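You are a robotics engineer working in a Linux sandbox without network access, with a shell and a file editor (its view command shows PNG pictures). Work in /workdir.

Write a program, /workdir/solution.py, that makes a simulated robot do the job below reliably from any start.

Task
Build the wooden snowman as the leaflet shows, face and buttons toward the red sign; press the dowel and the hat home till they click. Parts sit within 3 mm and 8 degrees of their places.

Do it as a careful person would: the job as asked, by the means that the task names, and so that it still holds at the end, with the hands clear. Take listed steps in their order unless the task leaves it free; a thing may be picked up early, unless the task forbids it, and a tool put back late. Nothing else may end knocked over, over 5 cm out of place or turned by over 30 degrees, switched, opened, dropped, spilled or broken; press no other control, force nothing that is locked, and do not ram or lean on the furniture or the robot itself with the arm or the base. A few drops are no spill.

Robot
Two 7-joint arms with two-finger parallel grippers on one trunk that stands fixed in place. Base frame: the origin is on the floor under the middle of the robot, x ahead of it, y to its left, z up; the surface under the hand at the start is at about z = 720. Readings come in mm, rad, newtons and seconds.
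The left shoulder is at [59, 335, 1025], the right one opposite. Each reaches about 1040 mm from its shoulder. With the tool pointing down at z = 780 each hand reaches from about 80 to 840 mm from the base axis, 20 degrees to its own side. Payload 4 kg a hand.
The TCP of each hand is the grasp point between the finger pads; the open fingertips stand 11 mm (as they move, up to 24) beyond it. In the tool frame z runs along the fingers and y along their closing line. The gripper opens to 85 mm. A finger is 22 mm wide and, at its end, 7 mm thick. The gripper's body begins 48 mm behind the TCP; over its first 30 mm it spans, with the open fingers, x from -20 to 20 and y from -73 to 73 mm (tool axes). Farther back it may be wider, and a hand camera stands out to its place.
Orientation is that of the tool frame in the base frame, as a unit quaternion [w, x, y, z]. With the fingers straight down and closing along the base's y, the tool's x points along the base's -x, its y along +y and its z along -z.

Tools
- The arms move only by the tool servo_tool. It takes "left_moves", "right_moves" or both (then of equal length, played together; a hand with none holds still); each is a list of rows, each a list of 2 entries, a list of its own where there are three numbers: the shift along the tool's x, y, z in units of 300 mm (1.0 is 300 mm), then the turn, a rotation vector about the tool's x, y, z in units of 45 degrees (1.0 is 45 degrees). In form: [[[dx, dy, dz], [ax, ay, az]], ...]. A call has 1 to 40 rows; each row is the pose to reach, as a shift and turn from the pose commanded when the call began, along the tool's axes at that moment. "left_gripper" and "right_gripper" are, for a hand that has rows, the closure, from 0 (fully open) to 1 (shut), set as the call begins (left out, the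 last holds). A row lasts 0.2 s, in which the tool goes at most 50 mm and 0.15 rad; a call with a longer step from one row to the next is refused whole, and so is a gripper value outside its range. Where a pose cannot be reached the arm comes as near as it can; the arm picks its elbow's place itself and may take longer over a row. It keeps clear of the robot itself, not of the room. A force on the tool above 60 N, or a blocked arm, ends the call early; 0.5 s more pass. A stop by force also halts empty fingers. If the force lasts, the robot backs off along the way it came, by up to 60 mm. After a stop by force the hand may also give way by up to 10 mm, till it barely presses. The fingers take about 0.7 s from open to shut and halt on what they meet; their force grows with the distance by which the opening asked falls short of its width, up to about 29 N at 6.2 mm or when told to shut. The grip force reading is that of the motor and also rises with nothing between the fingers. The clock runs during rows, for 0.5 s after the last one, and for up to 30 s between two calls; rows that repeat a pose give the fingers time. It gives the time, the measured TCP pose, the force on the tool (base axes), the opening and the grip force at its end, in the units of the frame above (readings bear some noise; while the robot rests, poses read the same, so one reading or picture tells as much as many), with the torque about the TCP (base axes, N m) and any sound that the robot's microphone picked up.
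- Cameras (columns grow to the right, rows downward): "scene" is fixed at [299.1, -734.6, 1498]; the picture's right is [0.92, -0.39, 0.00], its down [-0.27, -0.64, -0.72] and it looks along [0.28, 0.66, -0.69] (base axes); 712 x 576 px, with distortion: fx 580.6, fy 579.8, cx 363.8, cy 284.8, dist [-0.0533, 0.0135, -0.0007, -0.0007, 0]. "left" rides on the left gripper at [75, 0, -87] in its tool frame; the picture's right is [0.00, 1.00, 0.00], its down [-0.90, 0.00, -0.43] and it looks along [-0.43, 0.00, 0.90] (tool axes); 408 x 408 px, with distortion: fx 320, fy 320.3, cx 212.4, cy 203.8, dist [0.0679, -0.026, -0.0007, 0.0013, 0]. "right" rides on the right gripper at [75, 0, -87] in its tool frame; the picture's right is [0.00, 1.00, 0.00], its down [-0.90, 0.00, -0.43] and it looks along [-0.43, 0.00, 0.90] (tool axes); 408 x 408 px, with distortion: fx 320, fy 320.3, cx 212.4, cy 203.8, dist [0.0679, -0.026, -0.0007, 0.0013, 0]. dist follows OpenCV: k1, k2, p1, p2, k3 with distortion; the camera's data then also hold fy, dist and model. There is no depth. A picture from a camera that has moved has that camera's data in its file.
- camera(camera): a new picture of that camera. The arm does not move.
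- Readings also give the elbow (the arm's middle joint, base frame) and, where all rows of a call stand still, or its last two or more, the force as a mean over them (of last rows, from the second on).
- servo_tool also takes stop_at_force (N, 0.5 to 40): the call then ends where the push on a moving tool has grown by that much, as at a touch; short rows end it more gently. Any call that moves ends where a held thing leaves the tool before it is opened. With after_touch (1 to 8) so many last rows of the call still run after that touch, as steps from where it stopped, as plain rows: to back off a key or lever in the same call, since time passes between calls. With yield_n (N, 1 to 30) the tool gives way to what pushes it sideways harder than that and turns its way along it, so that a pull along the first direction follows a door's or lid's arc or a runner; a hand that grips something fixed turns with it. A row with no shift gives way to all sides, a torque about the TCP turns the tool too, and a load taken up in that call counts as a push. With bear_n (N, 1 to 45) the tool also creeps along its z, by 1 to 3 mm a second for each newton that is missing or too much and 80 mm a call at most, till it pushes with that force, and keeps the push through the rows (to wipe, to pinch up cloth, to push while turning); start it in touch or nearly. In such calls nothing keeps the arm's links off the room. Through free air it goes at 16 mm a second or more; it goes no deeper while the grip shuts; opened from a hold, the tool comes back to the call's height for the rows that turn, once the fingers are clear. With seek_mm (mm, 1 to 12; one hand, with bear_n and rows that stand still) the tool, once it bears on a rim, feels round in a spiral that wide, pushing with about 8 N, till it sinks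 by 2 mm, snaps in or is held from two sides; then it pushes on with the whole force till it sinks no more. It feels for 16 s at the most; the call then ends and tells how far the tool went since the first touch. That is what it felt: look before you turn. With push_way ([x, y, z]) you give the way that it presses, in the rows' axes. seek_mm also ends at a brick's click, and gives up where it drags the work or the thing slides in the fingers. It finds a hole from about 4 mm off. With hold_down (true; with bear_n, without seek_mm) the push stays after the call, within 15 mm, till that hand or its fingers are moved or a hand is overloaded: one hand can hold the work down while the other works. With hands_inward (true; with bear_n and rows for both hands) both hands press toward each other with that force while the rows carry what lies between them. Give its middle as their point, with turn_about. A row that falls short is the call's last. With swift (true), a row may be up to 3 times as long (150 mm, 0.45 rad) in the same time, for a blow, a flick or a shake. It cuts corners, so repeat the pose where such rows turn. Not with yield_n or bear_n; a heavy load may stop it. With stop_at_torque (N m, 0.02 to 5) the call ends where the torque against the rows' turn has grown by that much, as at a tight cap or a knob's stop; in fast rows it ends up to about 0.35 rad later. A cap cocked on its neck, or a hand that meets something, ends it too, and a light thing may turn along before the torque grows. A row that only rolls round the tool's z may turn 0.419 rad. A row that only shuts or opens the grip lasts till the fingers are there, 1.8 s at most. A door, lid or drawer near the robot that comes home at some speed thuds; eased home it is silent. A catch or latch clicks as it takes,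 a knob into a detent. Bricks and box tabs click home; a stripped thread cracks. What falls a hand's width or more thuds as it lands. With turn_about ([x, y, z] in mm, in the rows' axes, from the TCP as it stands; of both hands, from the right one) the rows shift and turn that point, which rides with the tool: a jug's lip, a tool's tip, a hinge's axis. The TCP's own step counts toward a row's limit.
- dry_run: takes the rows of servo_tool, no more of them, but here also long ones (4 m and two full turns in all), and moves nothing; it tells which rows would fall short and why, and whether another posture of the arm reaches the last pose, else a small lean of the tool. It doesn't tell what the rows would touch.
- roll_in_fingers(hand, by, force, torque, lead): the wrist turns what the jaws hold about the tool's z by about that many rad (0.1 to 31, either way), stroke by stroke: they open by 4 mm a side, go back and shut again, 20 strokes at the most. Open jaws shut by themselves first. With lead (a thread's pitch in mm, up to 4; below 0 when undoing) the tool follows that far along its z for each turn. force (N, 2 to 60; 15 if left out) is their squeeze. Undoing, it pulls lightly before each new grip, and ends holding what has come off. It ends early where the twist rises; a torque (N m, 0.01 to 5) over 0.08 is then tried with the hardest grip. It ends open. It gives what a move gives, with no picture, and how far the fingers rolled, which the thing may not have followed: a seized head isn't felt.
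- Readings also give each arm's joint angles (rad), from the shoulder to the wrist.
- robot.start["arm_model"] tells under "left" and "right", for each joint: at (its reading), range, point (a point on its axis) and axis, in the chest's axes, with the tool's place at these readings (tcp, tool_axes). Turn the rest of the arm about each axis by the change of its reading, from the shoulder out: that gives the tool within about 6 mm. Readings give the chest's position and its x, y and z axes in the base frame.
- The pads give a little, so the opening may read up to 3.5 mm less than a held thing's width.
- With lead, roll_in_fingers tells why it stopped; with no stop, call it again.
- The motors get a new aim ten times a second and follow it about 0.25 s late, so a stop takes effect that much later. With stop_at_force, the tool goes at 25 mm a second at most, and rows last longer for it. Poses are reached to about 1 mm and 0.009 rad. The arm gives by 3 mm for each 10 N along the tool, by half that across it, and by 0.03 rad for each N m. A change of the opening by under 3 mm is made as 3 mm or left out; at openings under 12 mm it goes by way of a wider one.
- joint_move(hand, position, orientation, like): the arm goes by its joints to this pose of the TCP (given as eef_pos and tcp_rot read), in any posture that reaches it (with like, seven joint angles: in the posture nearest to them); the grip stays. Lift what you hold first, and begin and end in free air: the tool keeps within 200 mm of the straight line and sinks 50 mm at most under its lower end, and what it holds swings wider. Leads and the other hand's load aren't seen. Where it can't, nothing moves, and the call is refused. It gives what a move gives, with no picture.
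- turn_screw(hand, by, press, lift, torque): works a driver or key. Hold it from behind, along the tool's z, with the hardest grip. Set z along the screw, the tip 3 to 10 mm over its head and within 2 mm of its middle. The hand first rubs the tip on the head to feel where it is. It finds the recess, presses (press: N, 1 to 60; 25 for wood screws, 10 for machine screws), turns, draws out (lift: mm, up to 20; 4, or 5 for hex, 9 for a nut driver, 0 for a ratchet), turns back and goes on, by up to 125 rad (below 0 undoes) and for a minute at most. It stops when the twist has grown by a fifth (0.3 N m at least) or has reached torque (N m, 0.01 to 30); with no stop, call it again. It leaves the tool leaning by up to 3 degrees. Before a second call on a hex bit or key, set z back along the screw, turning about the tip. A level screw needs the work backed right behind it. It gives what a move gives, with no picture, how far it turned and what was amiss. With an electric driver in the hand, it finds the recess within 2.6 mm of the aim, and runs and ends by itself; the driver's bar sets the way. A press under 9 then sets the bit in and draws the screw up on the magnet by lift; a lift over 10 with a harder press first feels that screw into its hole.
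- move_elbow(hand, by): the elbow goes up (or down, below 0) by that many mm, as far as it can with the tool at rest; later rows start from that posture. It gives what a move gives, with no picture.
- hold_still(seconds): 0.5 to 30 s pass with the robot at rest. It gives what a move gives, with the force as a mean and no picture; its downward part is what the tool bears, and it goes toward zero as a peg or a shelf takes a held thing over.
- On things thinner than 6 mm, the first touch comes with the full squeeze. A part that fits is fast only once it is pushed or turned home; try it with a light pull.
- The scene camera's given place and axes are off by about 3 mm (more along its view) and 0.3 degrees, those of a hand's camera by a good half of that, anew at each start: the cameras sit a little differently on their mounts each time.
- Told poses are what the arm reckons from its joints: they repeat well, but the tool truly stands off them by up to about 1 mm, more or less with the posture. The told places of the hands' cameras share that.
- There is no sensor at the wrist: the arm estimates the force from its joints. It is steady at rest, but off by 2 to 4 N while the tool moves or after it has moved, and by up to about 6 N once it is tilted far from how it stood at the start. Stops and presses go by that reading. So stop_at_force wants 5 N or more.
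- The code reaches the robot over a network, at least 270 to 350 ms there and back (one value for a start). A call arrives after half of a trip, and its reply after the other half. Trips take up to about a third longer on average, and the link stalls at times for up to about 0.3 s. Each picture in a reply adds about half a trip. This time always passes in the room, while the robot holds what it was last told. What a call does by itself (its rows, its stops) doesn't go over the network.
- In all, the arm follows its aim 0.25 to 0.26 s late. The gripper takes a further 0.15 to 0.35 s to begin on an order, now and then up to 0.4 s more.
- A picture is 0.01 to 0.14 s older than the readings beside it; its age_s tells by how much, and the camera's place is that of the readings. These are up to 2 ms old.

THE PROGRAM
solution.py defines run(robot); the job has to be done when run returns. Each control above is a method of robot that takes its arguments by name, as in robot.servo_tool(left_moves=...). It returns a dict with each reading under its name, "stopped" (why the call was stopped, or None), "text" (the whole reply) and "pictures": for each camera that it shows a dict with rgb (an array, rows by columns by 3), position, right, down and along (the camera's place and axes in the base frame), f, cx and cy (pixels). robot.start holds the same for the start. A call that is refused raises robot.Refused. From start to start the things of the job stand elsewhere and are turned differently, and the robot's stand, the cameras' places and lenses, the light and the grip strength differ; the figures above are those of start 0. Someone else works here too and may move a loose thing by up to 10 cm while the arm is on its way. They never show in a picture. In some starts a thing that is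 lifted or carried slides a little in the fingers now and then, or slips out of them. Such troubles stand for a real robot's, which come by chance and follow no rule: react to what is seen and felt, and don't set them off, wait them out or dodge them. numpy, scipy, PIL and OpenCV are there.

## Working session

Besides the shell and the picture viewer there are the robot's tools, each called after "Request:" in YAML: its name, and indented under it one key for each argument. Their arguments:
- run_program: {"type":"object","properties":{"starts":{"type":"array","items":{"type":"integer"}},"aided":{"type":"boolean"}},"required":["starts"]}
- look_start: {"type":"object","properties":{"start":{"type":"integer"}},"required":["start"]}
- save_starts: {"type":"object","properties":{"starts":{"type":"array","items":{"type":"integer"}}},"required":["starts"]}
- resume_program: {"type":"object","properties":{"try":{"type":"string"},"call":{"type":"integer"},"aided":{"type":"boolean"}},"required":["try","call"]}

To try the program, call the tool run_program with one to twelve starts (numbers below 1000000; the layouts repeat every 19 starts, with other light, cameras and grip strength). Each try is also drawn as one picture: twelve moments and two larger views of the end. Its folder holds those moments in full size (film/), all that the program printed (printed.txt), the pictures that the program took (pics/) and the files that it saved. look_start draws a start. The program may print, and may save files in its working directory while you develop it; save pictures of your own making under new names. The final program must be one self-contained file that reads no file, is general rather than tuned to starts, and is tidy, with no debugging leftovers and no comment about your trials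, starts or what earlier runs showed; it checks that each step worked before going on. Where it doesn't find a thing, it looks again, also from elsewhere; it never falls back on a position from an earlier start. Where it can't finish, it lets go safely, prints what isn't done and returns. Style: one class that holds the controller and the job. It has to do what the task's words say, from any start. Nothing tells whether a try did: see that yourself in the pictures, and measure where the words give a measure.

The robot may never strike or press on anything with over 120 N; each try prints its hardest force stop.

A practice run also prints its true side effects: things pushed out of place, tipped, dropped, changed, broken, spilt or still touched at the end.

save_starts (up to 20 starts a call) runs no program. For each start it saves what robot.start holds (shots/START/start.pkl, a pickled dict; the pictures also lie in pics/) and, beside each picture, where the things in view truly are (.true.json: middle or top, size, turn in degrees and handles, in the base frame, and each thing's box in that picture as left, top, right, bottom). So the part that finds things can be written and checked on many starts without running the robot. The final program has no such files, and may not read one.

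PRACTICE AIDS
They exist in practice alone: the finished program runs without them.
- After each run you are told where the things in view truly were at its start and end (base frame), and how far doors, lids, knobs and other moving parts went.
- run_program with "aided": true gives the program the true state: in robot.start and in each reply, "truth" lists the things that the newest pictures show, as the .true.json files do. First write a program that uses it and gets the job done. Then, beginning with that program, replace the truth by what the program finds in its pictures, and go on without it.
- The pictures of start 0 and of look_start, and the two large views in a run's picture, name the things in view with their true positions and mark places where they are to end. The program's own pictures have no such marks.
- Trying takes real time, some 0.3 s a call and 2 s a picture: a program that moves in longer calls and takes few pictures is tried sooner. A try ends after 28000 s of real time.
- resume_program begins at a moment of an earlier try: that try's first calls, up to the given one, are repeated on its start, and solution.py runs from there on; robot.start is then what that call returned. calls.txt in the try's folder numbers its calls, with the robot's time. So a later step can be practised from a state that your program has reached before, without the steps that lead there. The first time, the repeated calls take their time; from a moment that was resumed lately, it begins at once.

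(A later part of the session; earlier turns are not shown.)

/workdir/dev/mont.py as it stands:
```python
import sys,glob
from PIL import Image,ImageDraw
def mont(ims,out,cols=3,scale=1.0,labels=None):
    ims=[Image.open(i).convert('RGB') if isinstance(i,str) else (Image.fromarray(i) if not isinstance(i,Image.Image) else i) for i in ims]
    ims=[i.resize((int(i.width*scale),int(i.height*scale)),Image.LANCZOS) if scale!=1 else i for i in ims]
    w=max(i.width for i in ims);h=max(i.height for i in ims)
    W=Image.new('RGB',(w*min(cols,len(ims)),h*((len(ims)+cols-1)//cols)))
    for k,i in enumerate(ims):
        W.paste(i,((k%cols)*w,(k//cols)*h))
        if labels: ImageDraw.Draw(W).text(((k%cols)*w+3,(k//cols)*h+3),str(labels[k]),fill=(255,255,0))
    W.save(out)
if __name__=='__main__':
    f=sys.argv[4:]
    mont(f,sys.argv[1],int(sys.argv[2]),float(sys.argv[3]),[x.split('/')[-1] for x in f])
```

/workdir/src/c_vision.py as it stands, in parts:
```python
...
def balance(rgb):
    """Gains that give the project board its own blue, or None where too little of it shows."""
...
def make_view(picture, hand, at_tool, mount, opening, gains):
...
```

Request:
run_program:
  starts: [3,5,8,9,11,15,16,7,17,12,2]
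  aided: true

```text
start 3: the program ran to its end; ended at 120 s after 44 calls; force stops 0; side effects: none; picture: runs/009_start3/film.png
truly, at the start (base frame, mm): large ball middle [751.0, -166.0, 749.0], turned 151.0 degrees; buttoned ball middle [600.0, -241.0, 745.0], turned -43.0 degrees; felt scarf middle [647.0, 137.0, 730.0], turned -34.0 degrees; snowman head middle [414.0, 115.0, 736.0], turned -108.0 degrees; hat brim middle [705.0, -335.0, 737.0], turned -90.0 degrees; carrot nose middle [585.0, 155.0, 742.0], turned 180.0 degrees; twig arm middle [565.0, 247.0, 742.0], turned 90.0 degrees; twig arm middle [575.0, -447.0, 742.0], turned -90.0 degrees; long dowel middle [715.0, -235.0, 804.0], turned 180.0 degrees; hat crown middle [661.0, -474.0, 739.0], turned -120.0 degrees; log stand middle [645.0, -115.0, 743.0], turned -90.0 degrees; snowman project board middle [625.0, -115.0, 738.0], turned -90.0 degrees
truly, at the end (base frame, mm): large ball middle [751.0, -166.0, 749.0], turned 151.0 degrees; buttoned ball middle [600.0, -241.0, 745.0], turned -43.0 degrees; felt scarf middle [647.0, 137.0, 730.0], turned -34.0 degrees; snowman head middle [414.0, 115.0, 736.0], turned -108.0 degrees; hat brim middle [705.0, -335.0, 737.0], turned -90.0 degrees; carrot nose middle [585.0, 155.0, 742.0], turned 180.0 degrees; twig arm middle [565.0, 247.0, 742.0], turned 90.0 degrees; twig arm middle [575.0, -447.0, 742.0], turned -90.0 degrees; long dowel middle [715.0, -235.0, 804.0], turned 180.0 degrees; hat crown middle [661.0, -474.0, 739.0], turned -120.0 degrees; snowman project board middle [625.0, -115.0, 738.0], turned -90.0 degrees; log stand middle [645.0, -115.0, 743.0], turned -90.0 degrees; snowman leaflet middle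 [919.0, -127.0, 853.0], turned -90.0 degrees
left 330 True 11.3 [-0.45  0.2  -0.54  1.71  0.17  0.82 -0.14]
right -110 True 18.9 [ 0.23  0.34 -0.44  1.52  0.48  0.99 -0.82]
right -370 True 22.1 [-0.42  0.19 -0.36  1.7   0.04  0.83  0.05]
left 90 True 25.4 [ 0.18  0.38 -0.57  1.49  0.56  1.03 -0.9 ]
left 180 240 True [0.97] 31.1 [ 0.32  0.91 -0.67  1.28  0.8   0.74 -0.51] [ 0.26  0.97 -0.82  1.27  0.97  0.81 -0.6 ]
left 180 150 True [1.04] 33.5 [ 0.36  1.02 -0.56  1.35  0.9   0.55 -0.63] [ 0.25  1.11 -0.83  1.34  1.21  0.72 -0.78]
left -70 150 True [0.98] 38.3 [ 0.23  1.14 -0.88  1.28  1.21  0.76  1.19] [ 0.26  1.12 -0.81  1.28  1.14  0.72  1.22]
left 0 150 True [0.6] 42.2 [ 0.21  1.21 -1.03  1.25  1.35  0.87  2.38] [ 0.28  1.12 -0.81  1.25  1.12  0.74  2.45]
left 80 150 True [0.56] 52.2 [ 0.56  0.96 -0.2   1.3   0.35  0.47 -2.01] [ 0.28  1.12 -0.82  1.29  1.17  0.73 -2.5 ]
left 180 150 True [0.67] 65.4 [ 0.34  1.09 -0.45  1.87 -0.21 -0.75  0.54] [ 0.34  1.09 -0.45  1.86 -0.22 -0.75  0.54]
right 180 240 True [0.81] 74.3 [ 0.14  0.62 -0.3   1.72  0.44  0.41 -0.37] [-0.18  0.79 -0.88  1.72  1.11  0.66 -0.88]
right 180 150 True [0.75] 77.0 [ 0.26  0.77 -0.13  1.79  0.5   0.17 -0.45] [-0.19  1.   -0.9   1.78  1.53  0.66 -1.21]
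right 70 150 True [0.8] 82.3 [-0.02  0.86 -0.56  1.74  1.19  0.4   0.93] [-0.19  0.99 -0.88  1.73  1.45  0.65  0.81]
right 0 150 True [0.82] 86.1 [-0.11  0.94 -0.77  1.71  1.35  0.57  2.07] [-0.16  0.99 -0.88  1.71  1.43  0.66  2.04]
right -80 150 True [0.14] 105.4 [ 0.13  0.81 -0.38  1.74  1.01  0.32 -2.65] [-0.15  0.99 -0.89  1.74  1.48  0.67 -2.92]
right 180 150 True [0.3] 118.9 [ 0.06  1.05 -0.38  2.23 -0.12 -1.08  0.38] [ 0.04  1.06 -0.41  2.23 -0.13 -1.07  0.42]

start 5: the program ran to its end; ended at 109 s after 40 calls; force stops 0; side effects: none; picture: runs/009_start5/film.png
truly, at the start (base frame, mm): large ball middle [810.0, 264.0, 743.0], turned -13.0 degrees; buttoned ball middle [482.0, -224.0, 745.0], turned -154.0 degrees; felt scarf middle [434.0, 329.0, 730.0], turned 45.0 degrees; snowman head middle [479.0, 104.0, 742.0], turned -127.0 degrees; hat brim middle [655.0, -285.0, 737.0], turned -90.0 degrees; carrot nose middle [535.0, 205.0, 742.0], turned 180.0 degrees; twig arm middle [515.0, 297.0, 742.0], turned 90.0 degrees; twig arm middle [525.0, -397.0, 742.0], turned -90.0 degrees; long dowel middle [665.0, -185.0, 804.0], turned 180.0 degrees; hat crown middle [668.0, -395.0, 739.0], turned -151.0 degrees; log stand middle [595.0, -65.0, 743.0], turned -90.0 degrees; snowman project board middle [575.0, -65.0, 738.0], turned -90.0 degrees; snowman leaflet middle [868.0, -130.0, 853.0], turned -96.0 degrees
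truly, at the end (base frame, mm): large ball middle [810.0, 264.0, 743.0], turned -13.0 degrees; buttoned ball middle [482.0, -224.0, 745.0], turned -154.0 degrees; felt scarf middle [434.0, 329.0, 730.0], turned 45.0 degrees; snowman head middle [479.0, 104.0, 742.0], turned -127.0 degrees; hat brim middle [655.0, -285.0, 737.0], turned -90.0 degrees; carrot nose middle [535.0, 205.0, 742.0], turned 180.0 degrees; twig arm middle [515.0, 297.0, 742.0], turned 90.0 degrees; twig arm middle [525.0, -397.0, 742.0], turned -90.0 degrees; long dowel middle [665.0, -185.0, 804.0], turned 180.0 degrees; hat crown middle [668.0, -395.0, 739.0], turned -151.0 degrees; snowman project board middle [575.0, -65.0, 738.0], turned -90.0 degrees; log stand middle [595.0, -65.0, 743.0], turned -90.0 degrees; snowman leaflet middle [868.0, -130.0, 853.0], turned -96.0 degrees
left 330 True 7.3 [-0.12  0.17 -0.14  1.71  0.04  0.82 -0.04]
right -110 True 21.9 [-0.02  0.41 -0.83  1.51  0.68  1.07 -0.97]
right -370 True 25.2 [-0.84  0.28 -0.93  1.7   0.31  0.85 -0.17]
left 90 True 28.6 [ 0.41  0.34 -0.23  1.49  0.4   0.99 -0.79]
left 180 240 True [0.97] 34.5 [ 0.39  0.71 -0.39  1.57  0.54  0.52 -0.42] [ 0.13  0.87 -0.91  1.56  1.1   0.75 -0.81]
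left 180 150 True [0.91] 37.3 [ 0.49  0.84 -0.23  1.64  0.61  0.28 -0.52] [ 0.13  1.05 -0.91  1.62  1.44  0.7  -1.06]
left -70 150 True [0.96] 42.1 [ 0.23  0.96 -0.68  1.58  1.17  0.53  1.04] [ 0.13  1.05 -0.9   1.57  1.37  0.7   0.95]
left 0 150 True [0.88] 45.9 [ 0.17  1.04 -0.86  1.55  1.32  0.68  2.19] [ 0.16  1.05 -0.89  1.55  1.35  0.71  2.18]
left 80 150 True [0.28] 65.3 [ 0.3   0.94 -0.61  1.59  1.14  0.51 -2.66] [ 0.16  1.05 -0.9   1.58  1.39  0.71 -2.77]
left 180 150 True [0.43] 71.7 [ 0.09  1.22 -0.79  2.09  2.85  1.03 -2.26] [ 0.29  1.07 -0.47  2.1  -0.17 -0.95  0.5 ]
right 180 240 True [0.72] 85.1 [ 0.05  0.64 -0.6   1.81  0.86  0.46 -0.74] [-0.13  0.77 -0.94  1.81  1.19  0.66 -0.97]
right 180 150 True [0.66] 87.9 [ 0.28  0.75 -0.25  1.89  1.11  0.17 -1.04] [-0.12  0.99 -0.94  1.87  1.61  0.68 -1.3 ]
right 70 150 True [0.71] 92.7 [ 0.01  0.86 -0.67  1.82  1.38  0.46  0.76] [-0.13  0.98 -0.93  1.82  1.54  0.67  0.71]
right 0 150 True [0.73] 96.6 [-0.04  0.92 -0.8   1.8   1.44  0.57  1.97] [-0.1   0.98 -0.93  1.8   1.52  0.68  1.94]
right -80 150 False [0.04] 96.6 [-0.04  0.92 -0.8   1.8   1.44  0.57  1.97] [-0.09  0.99 -0.94  1.83  1.57  0.69 -3.01]
right 180 150 True [0.22] 108.0 [ 0.14  1.07 -0.4   2.31 -0.11 -1.17  0.41] [ 0.11  1.08 -0.44  2.31 -0.12 -1.16  0.44]

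start 8: the program ran to its end; ended at 111 s after 41 calls; force stops 0; side effects: none; picture: runs/009_start8/film.png
truly, at the start (base frame, mm): large ball middle [616.0, 158.0, 749.0], turned 70.0 degrees; buttoned ball middle [586.0, -317.0, 745.0], turned 147.0 degrees; felt scarf middle [546.0, 300.0, 730.0], turned -92.0 degrees; snowman head middle [433.0, -216.0, 742.0], turned -113.0 degrees; hat brim middle [655.0, -285.0, 737.0], turned -90.0 degrees; carrot nose middle [535.0, 205.0, 742.0], turned 180.0 degrees; twig arm middle [515.0, 297.0, 742.0], turned 90.0 degrees; twig arm middle [525.0, -397.0, 742.0], turned -90.0 degrees; long dowel middle [665.0, -185.0, 804.0], turned 180.0 degrees; hat crown middle [631.0, -396.0, 739.0], turned -169.0 degrees; log stand middle [595.0, -65.0, 743.0], turned -90.0 degrees; snowman project board middle [575.0, -65.0, 738.0], turned -90.0 degrees
truly, at the end (base frame, mm): large ball middle [616.0, 158.0, 749.0], turned 70.0 degrees; felt scarf middle [546.0, 300.0, 730.0], turned -92.0 degrees; hat brim middle [655.0, -285.0, 737.0], turned -90.0 degrees; carrot nose middle [535.0, 205.0, 742.0], turned 180.0 degrees; twig arm middle [515.0, 297.0, 742.0], turned 90.0 degrees; twig arm middle [525.0, -397.0, 742.0], turned -90.0 degrees; long dowel middle [665.0, -185.0, 804.0], turned 180.0 degrees; hat crown middle [631.0, -396.0, 739.0], turned -169.0 degrees; snowman project board middle [575.0, -65.0, 738.0], turned -90.0 degrees; log stand middle [595.0, -65.0, 743.0], turned -90.0 degrees; snowman leaflet middle [869.0, -80.0, 853.0], turned -91.0 degrees
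left 330 True 11.3 [-0.46  0.2  -0.55  1.71  0.18  0.82 -0.15]
right -110 True 25.3 [-0.02  0.41 -0.82  1.51  0.67  1.07 -0.96]
right -370 True 28.6 [-0.84  0.28 -0.93  1.69  0.3   0.85 -0.17]
left 90 True 31.8 [ 0.18  0.38 -0.59  1.49  0.58  1.03 -0.92]
left 180 240 True [0.97] 37.6 [ 0.27  0.77 -0.63  1.56  0.82  0.6  -0.64] [ 0.13  0.87 -0.91  1.56  1.11  0.75 -0.82]
left 180 150 True [0.91] 40.4 [ 0.36  0.88 -0.45  1.63  0.98  0.38 -0.82] [ 0.13  1.05 -0.91  1.62  1.44  0.71 -1.07]
left -70 150 True [0.96] 45.2 [ 0.17  1.01 -0.81  1.58  1.31  0.64  0.95] [ 0.13  1.05 -0.9   1.57  1.37  0.7   0.94]
left 0 150 True [0.89] 49.0 [ 0.13  1.08 -0.94  1.55  1.39  0.74  2.16] [ 0.16  1.05 -0.89  1.55  1.35  0.71  2.17]
left 80 150 True [0.27] 68.3 [ 0.29  0.94 -0.63  1.58  1.14  0.52 -2.66] [ 0.17  1.05 -0.9   1.58  1.39  0.72 -2.78]
left 180 150 True [0.43] 74.7 [ 0.09  1.22 -0.78  2.09  2.85  1.04 -2.27] [ 0.3   1.07 -0.46  2.1  -0.18 -0.95  0.49]
right 180 240 True [0.72] 87.9 [ 0.04  0.64 -0.61  1.81  0.88  0.47 -0.75] [-0.13  0.77 -0.94  1.81  1.19  0.66 -0.97]
right 180 150 True [0.66] 90.6 [ 0.28  0.75 -0.26  1.89  1.1   0.18 -1.02] [-0.12  0.99 -0.94  1.87  1.61  0.68 -1.3 ]
right 70 150 True [0.71] 95.5 [ 0.01  0.86 -0.67  1.83  1.38  0.45  0.77] [-0.13  0.98 -0.93  1.82  1.54  0.67  0.71]
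right 0 150 True [0.73] 99.2 [-0.04  0.92 -0.79  1.8   1.45  0.56  1.95] [-0.1   0.98 -0.93  1.8   1.52  0.68  1.94]
right -80 150 False [0.04] 99.2 [-0.04  0.92 -0.79  1.8   1.45  0.56  1.95] [-0.09  0.99 -0.94  1.83  1.56  0.69 -3.01]
right 180 150 True [0.22] 110.7 [ 0.14  1.07 -0.4   2.31 -0.1  -1.17  0.4 ] [ 0.11  1.08 -0.44  2.31 -0.12 -1.16  0.44]

start 9: the program ran to its end; ended at 102 s after 39 calls; force stops 0; side effects: none; picture: runs/009_start9/film.png
truly, at the start (base frame, mm): large ball middle [695.0, -111.0, 749.0], turned -166.0 degrees; buttoned ball middle [433.0, -198.0, 745.0], turned -52.0 degrees; felt scarf middle [646.0, 294.0, 730.0], turned 123.0 degrees; snowman head middle [525.0, 51.0, 742.0], turned -54.0 degrees; hat brim middle [655.0, -285.0, 737.0], turned -90.0 degrees; carrot nose middle [535.0, 205.0, 742.0], turned 180.0 degrees; twig arm middle [515.0, 297.0, 742.0], turned 90.0 degrees; twig arm middle [525.0, -397.0, 742.0], turned -90.0 degrees; long dowel middle [665.0, -185.0, 804.0], turned 180.0 degrees; hat crown middle [639.0, -431.0, 739.0], turned 27.0 degrees; log stand middle [595.0, -65.0, 743.0], turned -90.0 degrees; snowman project board middle [575.0, -65.0, 738.0], turned -90.0 degrees
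truly, at the end (base frame, mm): large ball middle [695.0, -111.0, 749.0], turned -166.0 degrees; buttoned ball middle [433.0, -198.0, 745.0], turned -52.0 degrees; felt scarf middle [646.0, 294.0, 730.0], turned 123.0 degrees; snowman head middle [525.0, 51.0, 742.0], turned -54.0 degrees; hat brim middle [655.0, -285.0, 737.0], turned -90.0 degrees; carrot nose middle [535.0, 205.0, 742.0], turned 180.0 degrees; twig arm middle [515.0, 297.0, 742.0], turned 90.0 degrees; long dowel middle [665.0, -185.0, 804.0], turned 180.0 degrees; hat crown middle [639.0, -431.0, 739.0], turned 27.0 degrees; snowman project board middle [575.0, -65.0, 738.0], turned -90.0 degrees; log stand middle [595.0, -65.0, 743.0], turned -90.0 degrees; snowman leaflet middle [859.0, -136.0, 853.0], turned -92.0 degrees
left 330 True 7.1 [-0.16  0.17 -0.18  1.72  0.05  0.82 -0.04]
right -110 True 14.9 [ 0.16  0.35 -0.53  1.53  0.53  1.   -0.85]
right -370 True 18.0 [-0.51  0.2  -0.48  1.7   0.09  0.82  0.01]
left 90 True 21.3 [ 0.39  0.34 -0.26  1.49  0.41  0.98 -0.8 ]
left 180 240 True [0.97] 27.0 [ 0.39  0.71 -0.41  1.58  0.57  0.5  -0.46] [ 0.13  0.87 -0.91  1.56  1.1   0.75 -0.8 ]
left 180 150 True [0.91] 29.7 [ 0.48  0.84 -0.25  1.64  0.64  0.28 -0.55] [ 0.13  1.05 -0.91  1.62  1.43  0.7  -1.05]
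left -70 150 True [0.96] 34.6 [ 0.22  0.96 -0.69  1.58  1.19  0.55  1.03] [ 0.13  1.05 -0.9   1.57  1.37  0.7   0.95]
left 0 150 True [0.87] 38.5 [ 0.16  1.04 -0.87  1.55  1.33  0.69  2.19] [ 0.16  1.05 -0.89  1.55  1.35  0.71  2.18]
left 80 150 True [0.28] 57.9 [ 0.29  0.94 -0.62  1.59  1.15  0.5  -2.66] [ 0.16  1.05 -0.9   1.58  1.39  0.71 -2.77]
left 180 150 True [0.44] 64.3 [ 0.08  1.22 -0.79  2.09  2.85  1.03 -2.27] [ 0.29  1.07 -0.47  2.1  -0.17 -0.95  0.5 ]
right 180 240 True [0.73] 78.2 [ 0.19  0.59 -0.38  1.82  0.6   0.38 -0.53] [-0.13  0.77 -0.94  1.81  1.19  0.66 -0.97]
right 180 150 True [0.66] 81.0 [ 0.38  0.74 -0.11  1.89  0.7   0.1  -0.66] [-0.12  0.99 -0.94  1.87  1.61  0.68 -1.3 ]
right 70 150 True [0.71] 86.4 [ 0.04  0.84 -0.61  1.83  1.35  0.41  0.78] [-0.13  0.98 -0.93  1.82  1.54  0.67  0.71]
right 0 150 True [0.73] 90.2 [-0.02  0.9  -0.77  1.8   1.44  0.55  1.95] [-0.1   0.98 -0.93  1.8   1.52  0.68  1.94]
right -80 150 False [0.04] 90.2 [-0.02  0.9  -0.77  1.8   1.44  0.55  1.95] [-0.09  0.99 -0.94  1.83  1.56  0.69 -3.02]
right 180 150 True [0.22] 101.7 [ 0.14  1.07 -0.41  2.31 -0.12 -1.16  0.4 ] [ 0.12  1.08 -0.44  2.31 -0.13 -1.16  0.44]

start 11: the program ran to its end; ended at 105 s after 40 calls; force stops 0; side effects: none; picture: runs/009_start11/film.png
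truly, at the start (base frame, mm): large ball middle [782.0, 270.0, 743.0], turned 124.0 degrees; buttoned ball middle [448.0, -374.0, 745.0], turned 144.0 degrees; felt scarf middle [472.0, 290.0, 730.0], turned 123.0 degrees; snowman head middle [368.0, 158.0, 736.0], turned -81.0 degrees; hat brim middle [655.0, -285.0, 737.0], turned -90.0 degrees; carrot nose middle [535.0, 205.0, 742.0], turned 180.0 degrees; twig arm middle [515.0, 297.0, 742.0], turned 90.0 degrees; twig arm middle [525.0, -397.0, 742.0], turned -90.0 degrees; long dowel middle [665.0, -185.0, 804.0], turned 180.0 degrees; hat crown middle [593.0, -370.0, 739.0], turned -24.0 degrees; log stand middle [595.0, -65.0, 743.0], turned -90.0 degrees; snowman project board middle [575.0, -65.0, 738.0], turned -90.0 degrees; snowman leaflet middle [850.0, -26.0, 853.0], turned -91.0 degrees
truly, at the end (base frame, mm): large ball middle [782.0, 270.0, 743.0], turned 124.0 degrees; buttoned ball middle [448.0, -374.0, 745.0], turned 144.0 degrees; felt scarf middle [472.0, 290.0, 730.0], turned 123.0 degrees; snowman head middle [368.0, 158.0, 736.0], turned -81.0 degrees; hat brim middle [655.0, -285.0, 737.0], turned -90.0 degrees; carrot nose middle [535.0, 205.0, 742.0], turned 180.0 degrees; twig arm middle [515.0, 297.0, 742.0], turned 90.0 degrees; twig arm middle [525.0, -397.0, 742.0], turned -90.0 degrees; long dowel middle [665.0, -185.0, 804.0], turned 180.0 degrees; hat crown middle [593.0, -370.0, 739.0], turned -24.0 degrees; snowman project board middle [575.0, -65.0, 738.0], turned -90.0 degrees; log stand middle [595.0, -65.0, 743.0], turned -90.0 degrees; snowman leaflet middle [850.0, -26.0, 853.0], turned -91.0 degrees
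left 330 True 7.2 [-0.23  0.17 -0.27  1.71  0.08  0.82 -0.06]
right -110 True 21.4 [-0.02  0.41 -0.82  1.52  0.68  1.06 -0.96]
right -370 True 24.5 [-0.84  0.27 -0.92  1.7   0.3   0.84 -0.17]
left 90 True 27.7 [ 0.31  0.35 -0.38  1.49  0.47  1.   -0.84]
left 180 240 True [0.97] 33.4 [ 0.35  0.72 -0.46  1.58  0.63  0.52 -0.49] [ 0.13  0.87 -0.91  1.56  1.1   0.75 -0.81]
left 180 150 True [0.91] 36.0 [ 0.45  0.85 -0.3   1.64  0.76  0.3  -0.64] [ 0.13  1.05 -0.91  1.62  1.44  0.7  -1.06]
left -70 150 True [0.96] 40.6 [ 0.2   0.98 -0.73  1.57  1.22  0.58  1.02] [ 0.13  1.05 -0.9   1.57  1.37  0.7   0.95]
left 0 150 True [0.88] 44.3 [ 0.15  1.05 -0.9   1.55  1.35  0.71  2.18] [ 0.16  1.05 -0.89  1.55  1.35  0.71  2.18]
left 80 150 True [0.28] 63.4 [ 0.32  0.92 -0.57  1.59  1.09  0.48 -2.64] [ 0.16  1.05 -0.9   1.58  1.39  0.71 -2.77]
left 180 150 True [0.44] 69.7 [ 0.08  1.23 -0.79  2.09  2.85  1.03 -2.26] [ 0.29  1.07 -0.47  2.1  -0.18 -0.95  0.5 ]
right 180 240 True [0.73] 82.7 [ 0.05  0.64 -0.61  1.81  0.86  0.47 -0.73] [-0.13  0.77 -0.94  1.81  1.18  0.66 -0.97]
right 180 150 True [0.66] 85.3 [ 0.27  0.75 -0.27  1.89  1.13  0.18 -1.05] [-0.12  0.99 -0.94  1.87  1.61  0.68 -1.3 ]
right 70 150 True [0.71] 89.9 [ 0.    0.86 -0.68  1.83  1.41  0.46  0.75] [-0.13  0.98 -0.93  1.82  1.54  0.67  0.71]
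right 0 150 True [0.73] 93.6 [-0.04  0.92 -0.81  1.8   1.44  0.57  1.97] [-0.1   0.98 -0.93  1.8   1.52  0.68  1.94]
right -80 150 False [0.04] 93.6 [-0.04  0.92 -0.81  1.8   1.44  0.57  1.97] [-0.09  0.99 -0.94  1.83  1.56  0.69 -3.01]
right 180 150 True [0.22] 104.8 [ 0.14  1.07 -0.41  2.31 -0.11 -1.16  0.41] [ 0.11  1.08 -0.44  2.31 -0.12 -1.16  0.44]

start 15: the program ran to its end; ended at 126 s after 44 calls; force stops 0; side effects: none; picture: runs/009_start15/film.png
truly, at the start (base frame, mm): large ball middle [647.0, 185.0, 749.0], turned -19.0 degrees; buttoned ball middle [566.0, -180.0, 745.0], turned -157.0 degrees; felt scarf middle [420.0, 322.0, 728.0], turned -43.0 degrees; snowman head middle [365.0, 238.0, 736.0], turned 7.0 degrees; hat brim middle [655.0, -235.0, 737.0], turned -90.0 degrees; carrot nose middle [535.0, 255.0, 742.0], turned 180.0 degrees; twig arm middle [515.0, 347.0, 742.0], turned 90.0 degrees; twig arm middle [525.0, -347.0, 742.0], turned -90.0 degrees; long dowel middle [665.0, -135.0, 804.0], turned 180.0 degrees; hat crown middle [664.0, -398.0, 739.0], turned -166.0 degrees; log stand middle [595.0, -15.0, 743.0], turned -90.0 degrees; snowman project board middle [575.0, -15.0, 738.0], turned -90.0 degrees; snowman leaflet middle [862.0, -54.0, 853.0], turned -84.0 degrees
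truly, at the end (base frame, mm): large ball middle [647.0, 185.0, 749.0], turned -19.0 degrees; buttoned ball middle [566.0, -180.0, 745.0], turned -157.0 degrees; felt scarf middle [420.0, 322.0, 728.0], turned -43.0 degrees; snowman head middle [365.0, 238.0, 736.0], turned 7.0 degrees; hat brim middle [655.0, -235.0, 737.0], turned -90.0 degrees; carrot nose middle [535.0, 255.0, 742.0], turned 180.0 degrees; twig arm middle [515.0, 347.0, 742.0], turned 90.0 degrees; long dowel middle [665.0, -135.0, 804.0], turned 180.0 degrees; hat crown middle [664.0, -398.0, 739.0], turned -166.0 degrees; snowman project board middle [575.0, -15.0, 738.0], turned -90.0 degrees; log stand middle [595.0, -15.0, 743.0], turned -90.0 degrees; snowman leaflet middle [862.0, -54.0, 853.0], turned -84.0 degrees
left 330 True 6.8 [-0.36  0.18 -0.43  1.71  0.13  0.82 -0.11]
right -110 True 21.0 [-0.02  0.41 -0.83  1.51  0.68  1.07 -0.96]
right -370 True 24.2 [-0.83  0.28 -0.92  1.69  0.3   0.85 -0.17]
left 90 True 27.6 [ 0.24  0.37 -0.49  1.49  0.53  1.02 -0.88]
left 180 240 True [0.86] 33.2 [ 0.23  0.69 -0.54  1.67  0.75  0.51 -0.61] [ 0.03  0.83 -0.92  1.67  1.14  0.71 -0.88]
left 180 150 True [0.8] 35.9 [ 0.37  0.81 -0.31  1.74  0.91  0.27 -0.81] [ 0.03  1.03 -0.93  1.73  1.51  0.7  -1.16]
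left -70 150 True [0.85] 40.6 [ 0.12  0.94 -0.72  1.69  1.3   0.54  0.89] [ 0.03  1.02 -0.92  1.68  1.45  0.69  0.84]
left 0 150 True [0.87] 44.4 [ 0.07  1.   -0.87  1.66  1.4   0.66  2.08] [ 0.06  1.02 -0.91  1.66  1.42  0.7   2.07]
left 80 150 True [0.18] 63.6 [ 0.28  0.86 -0.51  1.7   1.13  0.41 -2.72] [ 0.07  1.03 -0.92  1.69  1.47  0.71 -2.88]
left 180 150 True [0.34] 69.9 [ 0.03  1.21 -0.76  2.18  2.88  1.11 -2.32] [ 0.23  1.07 -0.46  2.19 -0.16 -1.04  0.47]
right 180 240 True [0.81] 81.4 [ 0.12  0.69 -0.64  1.73  0.87  0.52 -0.72] [-0.03  0.81 -0.93  1.72  1.16  0.69 -0.91]
right 180 150 True [0.74] 84.0 [ 0.29  0.8  -0.36  1.8   1.06  0.26 -0.94] [-0.03  1.01 -0.94  1.79  1.55  0.69 -1.21]
right 70 150 True [0.79] 88.8 [ 0.05  0.92 -0.74  1.75  1.37  0.53  0.83] [-0.03  1.01 -0.92  1.74  1.48  0.68  0.79]
right 0 150 True [0.82] 92.5 [ 0.02  0.98 -0.87  1.72  1.43  0.64  2.03] [-0.    1.01 -0.92  1.71  1.46  0.69  2.02]
right -80 150 True [0.13] 111.7 [ 0.28  0.82 -0.42  1.76  1.09  0.33 -2.71] [ 0.01  1.01 -0.93  1.74  1.51  0.7  -2.93]
right 180 150 True [0.3] 125.4 [ 0.2   1.07 -0.43  2.24 -0.13 -1.08  0.43] [ 0.18  1.07 -0.46  2.24 -0.14 -1.08  0.46]

start 16: the program ran to its end; ended at 102 s after 39 calls; force stops 0; side effects: none; picture: runs/009_start16/film.png
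truly, at the start (base frame, mm): large ball middle [697.0, 123.0, 749.0], turned -78.0 degrees; buttoned ball middle [440.0, -86.0, 745.0], turned -94.0 degrees; felt scarf middle [422.0, 218.0, 729.0], turned 101.0 degrees; snowman head middle [496.0, 18.0, 742.0], turned -93.0 degrees; hat brim middle [655.0, -335.0, 737.0], turned -90.0 degrees; carrot nose middle [535.0, 155.0, 742.0], turned 180.0 degrees; twig arm middle [515.0, 247.0, 742.0], turned 90.0 degrees; twig arm middle [525.0, -447.0, 742.0], turned -90.0 degrees; long dowel middle [665.0, -235.0, 804.0], turned 180.0 degrees; hat crown middle [590.0, -388.0, 739.0], turned -54.0 degrees; log stand middle [595.0, -115.0, 743.0], turned -90.0 degrees; snowman project board middle [575.0, -115.0, 738.0], turned -90.0 degrees; snowman leaflet middle [848.0, -116.0, 853.0], turned -91.0 degrees
truly, at the end (base frame, mm): large ball middle [697.0, 123.0, 749.0], turned -78.0 degrees; felt scarf middle [422.0, 218.0, 729.0], turned 101.0 degrees; hat brim middle [655.0, -335.0, 737.0], turned -90.0 degrees; carrot nose middle [535.0, 155.0, 742.0], turned 180.0 degrees; twig arm middle [515.0, 247.0, 742.0], turned 90.0 degrees; twig arm middle [525.0, -447.0, 742.0], turned -90.0 degrees; long dowel middle [665.0, -235.0, 804.0], turned 180.0 degrees; hat crown middle [590.0, -388.0, 739.0], turned -54.0 degrees; snowman project board middle [575.0, -115.0, 738.0], turned -90.0 degrees; log stand middle [595.0, -115.0, 743.0], turned -90.0 degrees; snowman leaflet middle [848.0, -116.0, 853.0], turned -91.0 degrees
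left 330 True 7.1 [-0.03  0.16 -0.03  1.72  0.01  0.81 -0.  ]
right -110 True 15.0 [ 0.34  0.31 -0.27  1.53  0.4   0.96 -0.76]
right -370 True 18.3 [-0.27  0.17 -0.18  1.71 -0.01  0.82  0.1 ]
left 90 True 21.7 [ 0.48  0.33 -0.14  1.5   0.35  0.97 -0.75]
left 180 240 True [1.09] 27.5 [ 0.5   0.76 -0.33  1.46  0.43  0.55 -0.32] [ 0.23  0.92 -0.88  1.44  1.06  0.78 -0.72]
left 180 150 True [1.03] 30.1 [ 0.56  0.89 -0.22  1.52  0.48  0.34 -0.39] [ 0.23  1.08 -0.89  1.5   1.35  0.71 -0.94]
left -70 150 True [1.08] 35.0 [ 0.32  1.   -0.66  1.46  1.07  0.56  1.16] [ 0.23  1.08 -0.87  1.45  1.28  0.71  1.06]
left 0 150 True [0.76] 38.8 [ 0.26  1.08 -0.87  1.43  1.27  0.72  2.29] [ 0.26  1.08 -0.87  1.42  1.26  0.72  2.29]
left 80 150 True [0.4] 58.1 [ 0.41  0.96 -0.54  1.46  0.96  0.51 -2.48] [ 0.26  1.08 -0.88  1.46  1.31  0.72 -2.66]
left 180 150 True [0.54] 64.6 [ 0.16  1.22 -0.78  1.99  2.83  0.93 -2.25] [ 0.35  1.08 -0.47  2.   -0.2  -0.86  0.53]
right 180 240 True [0.65] 80.1 [ 0.2   0.54 -0.26  1.89  0.43  0.32 -0.38] [-0.23  0.73 -0.94  1.88  1.2   0.63 -1.01]
right 180 150 True [0.58] 82.7 [ 0.35  0.7  -0.04  1.96  0.48  0.05 -0.47] [ 0.06  0.77 -0.46  1.95  1.5   0.29 -1.37]
right 70 150 True [0.64] 88.3 [ 0.06  0.76 -0.44  1.91  1.33  0.27  0.73] [-0.22  0.96 -0.93  1.89  1.59  0.65  0.63]
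right 0 150 True [0.66] 92.1 [-0.05  0.83 -0.65  1.87  1.42  0.44  1.91] [-0.2   0.96 -0.93  1.87  1.57  0.67  1.86]
right -80 150 False [-0.03] 92.1 [-0.05  0.83 -0.65  1.87  1.42  0.44  1.91] [-0.18  0.96 -0.93  1.9   1.61  0.68 -3.09]
right 180 150 True [0.16] 101.3 [ 0.5   1.02  0.17  2.39  0.06 -1.23 -0.15] [ 0.04  1.09 -0.42  2.37 -0.11 -1.24  0.42]

start 7: the program ran to its end; ended at 128 s after 44 calls; force stops 0; side effects: none; picture: runs/009_start7/film.png
truly, at the start (base frame, mm): large ball middle [696.0, 105.0, 749.0], turned 43.0 degrees; buttoned ball middle [496.0, -204.0, 745.0], turned 94.0 degrees; felt scarf middle [494.0, 243.0, 730.0], turned -62.0 degrees; snowman head middle [507.0, 94.0, 742.0], turned 75.0 degrees; hat brim middle [655.0, -235.0, 737.0], turned -90.0 degrees; carrot nose middle [535.0, 255.0, 742.0], turned 180.0 degrees; twig arm middle [515.0, 347.0, 742.0], turned 90.0 degrees; twig arm middle [525.0, -347.0, 742.0], turned -90.0 degrees; long dowel middle [665.0, -135.0, 804.0], turned 180.0 degrees; hat crown middle [583.0, -358.0, 739.0], turned -100.0 degrees; log stand middle [595.0, -15.0, 743.0], turned -90.0 degrees; snowman project board middle [575.0, -15.0, 738.0], turned -90.0 degrees
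truly, at the end (base frame, mm): large ball middle [696.0, 105.0, 749.0], turned 43.0 degrees; buttoned ball middle [496.0, -204.0, 745.0], turned 94.0 degrees; felt scarf middle [494.0, 243.0, 730.0], turned -62.0 degrees; snowman head middle [507.0, 94.0, 742.0], turned 75.0 degrees; hat brim middle [655.0, -235.0, 737.0], turned -90.0 degrees; carrot nose middle [535.0, 255.0, 742.0], turned 180.0 degrees; twig arm middle [515.0, 347.0, 742.0], turned 90.0 degrees; twig arm middle [525.0, -347.0, 742.0], turned -90.0 degrees; long dowel middle [665.0, -135.0, 804.0], turned 180.0 degrees; hat crown middle [583.0, -358.0, 739.0], turned -100.0 degrees; snowman project board middle [575.0, -15.0, 738.0], turned -90.0 degrees; log stand middle [595.0, -15.0, 743.0], turned -90.0 degrees; snowman leaflet middle [861.0, -5.0, 853.0], turned -86.0 degrees
left 330 True 6.8 [-0.37  0.18 -0.43  1.71  0.13  0.82 -0.11]
right -110 True 21.2 [ 0.    0.4  -0.79  1.51  0.66  1.06 -0.95]
right -370 True 24.5 [-0.8   0.26 -0.87  1.69  0.27  0.84 -0.14]
left 90 True 27.8 [ 0.23  0.37 -0.5   1.49  0.53  1.02 -0.88]
left 180 240 True [0.86] 33.6 [ 0.23  0.69 -0.53  1.67  0.75  0.51 -0.61] [ 0.03  0.83 -0.92  1.67  1.14  0.71 -0.88]
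left 180 150 True [0.8] 36.3 [ 0.37  0.81 -0.31  1.74  0.91  0.27 -0.81] [ 0.03  1.03 -0.93  1.73  1.51  0.7  -1.16]
left -70 150 True [0.85] 41.2 [ 0.12  0.94 -0.73  1.68  1.3   0.54  0.9 ] [ 0.03  1.02 -0.92  1.68  1.44  0.69  0.84]
left 0 150 True [0.87] 45.0 [ 0.07  1.01 -0.89  1.65  1.39  0.68  2.09] [ 0.06  1.02 -0.91  1.66  1.42  0.7   2.07]
left 80 150 True [0.18] 64.5 [ 0.27  0.87 -0.53  1.69  1.13  0.42 -2.71] [ 0.07  1.03 -0.92  1.69  1.47  0.71 -2.88]
left 180 150 True [0.34] 70.9 [ 0.02  1.22 -0.76  2.18  2.89  1.1  -2.32] [ 0.23  1.07 -0.46  2.19 -0.16 -1.04  0.47]
right 180 240 True [0.81] 82.5 [ 0.13  0.69 -0.61  1.73  0.85  0.51 -0.7 ] [-0.03  0.81 -0.93  1.72  1.16  0.69 -0.91]
right 180 150 True [0.74] 85.3 [ 0.31  0.79 -0.33  1.8   1.03  0.25 -0.92] [-0.03  1.01 -0.94  1.79  1.55  0.69 -1.21]
right 70 150 True [0.79] 90.1 [ 0.06  0.92 -0.74  1.74  1.36  0.53  0.83] [-0.03  1.01 -0.92  1.74  1.48  0.68  0.79]
right 0 150 True [0.82] 94.0 [ 0.02  0.98 -0.87  1.72  1.43  0.64  2.03] [-0.    1.01 -0.92  1.71  1.46  0.69  2.02]
right -80 150 True [0.13] 113.3 [ 0.27  0.82 -0.44  1.75  1.1   0.34 -2.72] [ 0.01  1.01 -0.93  1.74  1.51  0.7  -2.93]
right 180 150 True [0.3] 127.2 [ 0.2   1.06 -0.43  2.23 -0.13 -1.08  0.44] [ 0.18  1.07 -0.46  2.24 -0.14 -1.08  0.47]

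start 17: the program ran to its end; ended at 107 s after 40 calls; force stops 0; side effects: none; picture: runs/009_start17/film.png
truly, at the start (base frame, mm): large ball middle [702.0, -72.0, 749.0], turned -114.0 degrees; buttoned ball middle [462.0, -367.0, 745.0], turned 74.0 degrees; felt scarf middle [697.0, 199.0, 730.0], turned 97.0 degrees; snowman head middle [543.0, 133.0, 742.0], turned 84.0 degrees; hat brim middle [655.0, -285.0, 737.0], turned -90.0 degrees; carrot nose middle [535.0, 205.0, 742.0], turned 180.0 degrees; twig arm middle [515.0, 297.0, 742.0], turned 90.0 degrees; twig arm middle [525.0, -397.0, 742.0], turned -90.0 degrees; long dowel middle [665.0, -185.0, 804.0], turned 180.0 degrees; hat crown middle [617.0, -349.0, 739.0], turned -146.0 degrees; log stand middle [595.0, -65.0, 743.0], turned -90.0 degrees; snowman project board middle [575.0, -65.0, 738.0], turned -90.0 degrees; snowman leaflet middle [857.0, -70.0, 853.0], turned -88.0 degrees
truly, at the end (base frame, mm): large ball middle [702.0, -72.0, 749.0], turned -114.0 degrees; buttoned ball middle [462.0, -367.0, 745.0], turned 74.0 degrees; felt scarf middle [697.0, 199.0, 730.0], turned 97.0 degrees; snowman head middle [543.0, 133.0, 742.0], turned 84.0 degrees; hat brim middle [655.0, -285.0, 737.0], turned -90.0 degrees; twig arm middle [525.0, -397.0, 742.0], turned -90.0 degrees; long dowel middle [665.0, -185.0, 804.0], turned 180.0 degrees; hat crown middle [617.0, -349.0, 739.0], turned -146.0 degrees; snowman project board middle [575.0, -65.0, 738.0], turned -90.0 degrees; log stand middle [595.0, -65.0, 743.0], turned -90.0 degrees; snowman leaflet middle [857.0, -70.0, 853.0], turned -88.0 degrees
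left 330 True 7.1 [ 0.01  0.16  0.01  1.72 -0.01  0.82  0.01]
right -110 True 21.3 [-0.02  0.41 -0.82  1.52  0.68  1.06 -0.97]
right -370 True 24.6 [-0.83  0.27 -0.92  1.7   0.3   0.84 -0.17]
left 90 True 27.9 [ 0.5   0.33 -0.1   1.5   0.34  0.97 -0.74]
left 180 240 True [0.97] 33.7 [ 0.46  0.69 -0.28  1.57  0.4   0.48 -0.32] [ 0.13  0.87 -0.91  1.56  1.1   0.75 -0.8 ]
left 180 150 True [0.91] 36.4 [ 0.53  0.83 -0.16  1.64  0.44  0.26 -0.38] [ 0.13  1.05 -0.91  1.62  1.44  0.7  -1.05]
left -70 150 True [0.96] 41.1 [ 0.27  0.93 -0.59  1.58  1.07  0.49  1.1 ] [ 0.13  1.05 -0.9   1.57  1.37  0.69  0.95]
left 0 150 True [0.87] 44.9 [ 0.19  1.01 -0.81  1.55  1.27  0.64  2.21] [ 0.16  1.05 -0.89  1.55  1.35  0.7   2.18]
left 80 150 True [0.29] 64.3 [ 0.3   0.94 -0.62  1.58  1.14  0.51 -2.65] [ 0.16  1.05 -0.9   1.58  1.39  0.71 -2.77]
left 180 150 True [0.43] 70.7 [ 0.08  1.22 -0.79  2.09  2.85  1.03 -2.26] [ 0.29  1.07 -0.47  2.1  -0.17 -0.95  0.5 ]
right 180 240 True [0.72] 83.9 [ 0.06  0.64 -0.6   1.81  0.86  0.47 -0.73] [-0.13  0.77 -0.94  1.81  1.19  0.66 -0.97]
right 180 150 True [0.66] 86.6 [ 0.27  0.75 -0.27  1.88  1.1   0.19 -1.02] [-0.12  0.99 -0.94  1.87  1.61  0.68 -1.3 ]
right 70 150 True [0.71] 91.4 [ 0.    0.86 -0.68  1.83  1.41  0.46  0.75] [-0.13  0.98 -0.93  1.82  1.54  0.67  0.71]
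right 0 150 True [0.73] 95.1 [-0.04  0.92 -0.81  1.8   1.45  0.58  1.96] [-0.1   0.98 -0.93  1.8   1.52  0.68  1.94]
right -80 150 False [0.04] 95.1 [-0.04  0.92 -0.81  1.8   1.45  0.58  1.96] [-0.09  0.99 -0.94  1.83  1.57  0.69 -3.01]
right 180 150 True [0.22] 106.5 [ 0.14  1.07 -0.4   2.31 -0.1  -1.16  0.4 ] [ 0.11  1.08 -0.44  2.31 -0.12 -1.16  0.44]

start 12: the program ran to its end; ended at 99 s after 38 calls; force stops 0; side effects: none; picture: runs/009_start12/film.png
truly, at the start (base frame, mm): large ball middle [620.0, 38.0, 749.0], turned 47.0 degrees; buttoned ball middle [472.0, -452.0, 745.0], turned 18.0 degrees; felt scarf middle [455.0, 219.0, 730.0], turned 145.0 degrees; snowman head middle [509.0, 18.0, 742.0], turned 30.0 degrees; hat brim middle [655.0, -335.0, 737.0], turned -90.0 degrees; carrot nose middle [535.0, 155.0, 742.0], turned 180.0 degrees; twig arm middle [515.0, 247.0, 742.0], turned 90.0 degrees; twig arm middle [525.0, -447.0, 742.0], turned -90.0 degrees; long dowel middle [665.0, -235.0, 804.0], turned 180.0 degrees; hat crown middle [628.0, -447.0, 739.0], turned 52.0 degrees; log stand middle [595.0, -115.0, 743.0], turned -90.0 degrees; snowman project board middle [575.0, -115.0, 738.0], turned -90.0 degrees
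truly, at the end (base frame, mm): large ball middle [620.0, 38.0, 749.0], turned 47.0 degrees; buttoned ball middle [472.0, -452.0, 745.0], turned 18.0 degrees; felt scarf middle [455.0, 219.0, 730.0], turned 145.0 degrees; snowman head middle [509.0, 18.0, 742.0], turned 30.0 degrees; hat brim middle [655.0, -335.0, 737.0], turned -90.0 degrees; carrot nose middle [535.0, 155.0, 742.0], turned 180.0 degrees; twig arm middle [515.0, 247.0, 742.0], turned 90.0 degrees; twig arm middle [525.0, -447.0, 742.0], turned -90.0 degrees; long dowel middle [665.0, -235.0, 804.0], turned 180.0 degrees; hat crown middle [628.0, -447.0, 739.0], turned 52.0 degrees; snowman project board middle [575.0, -115.0, 738.0], turned -90.0 degrees; log stand middle [595.0, -115.0, 743.0], turned -90.0 degrees; snowman leaflet middle [864.0, -157.0, 853.0], turned -89.0 degrees
left 330 True 7.3 [ 0.04  0.16  0.06  1.72 -0.02  0.81  0.02]
right -110 True 14.8 [ 0.21  0.34 -0.46  1.52  0.48  0.99 -0.82]
right -370 True 18.0 [-0.49  0.2  -0.46  1.7   0.08  0.82  0.02]
left 90 True 21.3 [ 0.53  0.33 -0.07  1.5   0.32  0.96 -0.73]
left 180 240 True [1.09] 26.9 [ 0.53  0.75 -0.28  1.45  0.37  0.54 -0.28] [ 0.23  0.92 -0.88  1.44  1.05  0.78 -0.72]
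left 180 150 True [1.03] 29.4 [ 0.58  0.88 -0.18  1.52  0.41  0.33 -0.33] [ 0.23  1.08 -0.89  1.5   1.35  0.71 -0.94]
left -70 150 True [1.08] 34.2 [ 0.34  0.98 -0.61  1.45  1.02  0.55  1.19] [ 0.23  1.08 -0.87  1.45  1.28  0.71  1.06]
left 0 150 True [0.76] 38.0 [ 0.28  1.06 -0.82  1.42  1.21  0.69  2.32] [ 0.26  1.08 -0.86  1.42  1.26  0.72  2.29]
left 80 150 True [0.4] 57.3 [ 0.38  0.98 -0.61  1.46  1.05  0.55 -2.54] [ 0.26  1.08 -0.88  1.45  1.3   0.72 -2.65]
left 180 150 True [0.54] 63.7 [ 0.16  1.22 -0.79  1.99  2.82  0.94 -2.24] [ 0.35  1.08 -0.47  1.99 -0.2  -0.86  0.53]
right 180 240 True [0.66] 77.0 [ 0.15  0.55 -0.31  1.89  0.52  0.33 -0.46] [-0.23  0.73 -0.94  1.88  1.2   0.63 -1.02]
right 180 150 True [0.58] 79.7 [ 0.34  0.71 -0.05  1.96  0.58  0.05 -0.56] [ 0.04  0.78 -0.5   1.95  1.52  0.32 -1.38]
right 70 150 True [0.64] 85.2 [ 0.02  0.78 -0.5   1.9   1.37  0.31  0.71] [-0.22  0.96 -0.93  1.89  1.59  0.65  0.63]
right 0 150 True [0.66] 89.0 [-0.06  0.84 -0.68  1.87  1.43  0.46  1.91] [-0.2   0.96 -0.93  1.87  1.57  0.67  1.86]
right -80 150 False [-0.04] 89.0 [-0.06  0.84 -0.68  1.87  1.43  0.46  1.91] [-0.18  0.96 -0.93  1.9   1.61  0.68 -3.09]
right 180 150 True [0.16] 98.1 [ 0.53  1.02  0.2   2.39  0.07 -1.22 -0.18] [ 0.05  1.09 -0.42  2.37 -0.11 -1.24  0.42]

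start 2: the program ran to its end; ended at 102 s after 38 calls; force stops 0; side effects: none; picture: runs/009_start2/film.png
truly, at the start (base frame, mm): large ball middle [616.0, 63.0, 749.0], turned 120.0 degrees; buttoned ball middle [468.0, -334.0, 745.0], turned -176.0 degrees; felt scarf middle [613.0, 285.0, 730.0], turned -152.0 degrees; snowman head middle [432.0, -205.0, 742.0], turned -155.0 degrees; hat brim middle [655.0, -285.0, 737.0], turned -90.0 degrees; carrot nose middle [535.0, 205.0, 742.0], turned 180.0 degrees; twig arm middle [515.0, 297.0, 742.0], turned 90.0 degrees; twig arm middle [525.0, -397.0, 742.0], turned -90.0 degrees; long dowel middle [665.0, -185.0, 804.0], turned 180.0 degrees; hat crown middle [612.0, -413.0, 739.0], turned -43.0 degrees; log stand middle [595.0, -65.0, 743.0], turned -90.0 degrees; snowman project board middle [575.0, -65.0, 738.0], turned -90.0 degrees; snowman leaflet middle [856.0, -39.0, 853.0], turned -93.0 degrees
truly, at the end (base frame, mm): large ball middle [616.0, 63.0, 749.0], turned 120.0 degrees; buttoned ball middle [468.0, -334.0, 745.0], turned -176.0 degrees; felt scarf middle [613.0, 285.0, 730.0], turned -152.0 degrees; hat brim middle [655.0, -285.0, 737.0], turned -90.0 degrees; carrot nose middle [535.0, 205.0, 742.0], turned 180.0 degrees; twig arm middle [515.0, 297.0, 742.0], turned 90.0 degrees; twig arm middle [525.0, -397.0, 742.0], turned -90.0 degrees; long dowel middle [665.0, -185.0, 804.0], turned 180.0 degrees; hat crown middle [612.0, -413.0, 739.0], turned -43.0 degrees; snowman project board middle [575.0, -65.0, 738.0], turned -90.0 degrees; log stand middle [595.0, -65.0, 743.0], turned -90.0 degrees; snowman leaflet middle [856.0, -39.0, 853.0],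 turned -93.0 degrees
left 330 True 7.2 [-0.21  0.17 -0.25  1.71  0.07  0.82 -0.06]
right -110 True 15.1 [ 0.35  0.32 -0.27  1.53  0.4   0.97 -0.76]
right -370 True 18.4 [-0.27  0.17 -0.18  1.71 -0.02  0.82  0.1 ]
left 90 True 21.9 [ 0.33  0.35 -0.36  1.49  0.46  1.   -0.83]
left 180 240 True [0.97] 27.8 [ 0.36  0.72 -0.45  1.57  0.61  0.53 -0.48] [ 0.13  0.87 -0.91  1.56  1.1   0.75 -0.81]
left 180 150 True [0.91] 30.6 [ 0.45  0.85 -0.29  1.64  0.73  0.31 -0.62] [ 0.13  1.05 -0.91  1.62  1.44  0.7  -1.06]
left -70 150 True [0.96] 35.6 [ 0.21  0.97 -0.72  1.58  1.22  0.56  1.  ] [ 0.13  1.05 -0.9   1.57  1.37  0.7   0.95]
left 0 150 True [0.88] 39.6 [ 0.16  1.05 -0.88  1.55  1.35  0.7   2.17] [ 0.16  1.05 -0.89  1.55  1.35  0.71  2.18]
left 80 150 True [0.28] 59.2 [ 0.31  0.93 -0.6   1.58  1.12  0.5  -2.65] [ 0.16  1.05 -0.9   1.58  1.39  0.71 -2.77]
left 180 150 True [0.43] 66.0 [ 0.08  1.23 -0.8   2.09  2.85  1.03 -2.26] [ 0.29  1.07 -0.47  2.1  -0.18 -0.95  0.5 ]
right 180 240 True [0.73] 80.1 [ 0.3   0.56 -0.22  1.82  0.34  0.35 -0.29] [-0.13  0.77 -0.94  1.81  1.19  0.66 -0.97]
right 180 150 True [0.66] 83.0 [ 0.41  0.73 -0.07  1.89  0.38  0.09 -0.35] [-0.12  0.99 -0.94  1.87  1.61  0.68 -1.3 ]
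right 70 150 True [0.71] 88.3 [ 0.14  0.79 -0.45  1.83  1.2   0.3   0.87] [-0.13  0.98 -0.93  1.82  1.54  0.67  0.71]
right 0 150 True [0.73] 92.3 [ 0.03  0.86 -0.67  1.8   1.36  0.47  2.  ] [-0.1   0.98 -0.93  1.8   1.52  0.68  1.94]
right -80 150 False [0.04] 92.3 [ 0.03  0.86 -0.67  1.8   1.36  0.47  2.  ] [-0.09  0.99 -0.94  1.83  1.56  0.69 -3.01]
right 180 150 True [0.22] 101.5 [ 0.56  1.    0.14  2.32  0.06 -1.15 -0.14] [ 0.12  1.08 -0.44  2.31 -0.13 -1.16  0.44]
```

```bash
cd /workdir && ls runs && cat >> dev/lib.py <<'EOF'
def rundir(run): return sorted(glob.glob('/workdir/runs/*'))[-1] if run=='-' else glob.glob(f'/workdir/runs/{int(run):03d}*')[0]
def load(run): return pickle.load(open(rundir(run)+'/log.pkl','rb'))
def mkview(e,mount=None):
    g=balance(e['pic']['rgb']); g=g if g is not None else (e['gains'] if e['gains'] is not None else np.ones(3))
    return make_view(e['pic'],e['hand'],e['tool'],e['mount'] if mount is None else mount,e['opening'],g)
def u8(a): return np.clip(a,0,255).astype(np.uint8)
EOF
python - <<'EOF'
exec(open('/workdir/dev/lib.py').read())
ims=[];lab=[]
for r in (8,9,10,11,13,14):
    for e in load(r):
        if e['tag']=='survey': ims.append(u8(mkview(e).image)); lab.append(f"{rundir(r)[-8:]} {e['hand']} {e['gains'].round(2) if e['gains'] is not None else None}")
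mont(ims,'/workdir/v/a.png',6,0.8,lab)
EOF
```

```text
002_start0
003_start0
004_start0
005_start0
006_start0
007_start0
008_start0
009_start11
009_start12
009_start15
009_start16
009_start17
009_start2
009_start3
009_start5
009_start7
009_start8
009_start9Traceback (most recent call last):
  File "<stdin>", line 4, in <module>
  File "<string>", line 23, in load
  File "<string>", line 22, in rundir
IndexError: list index out of range
```

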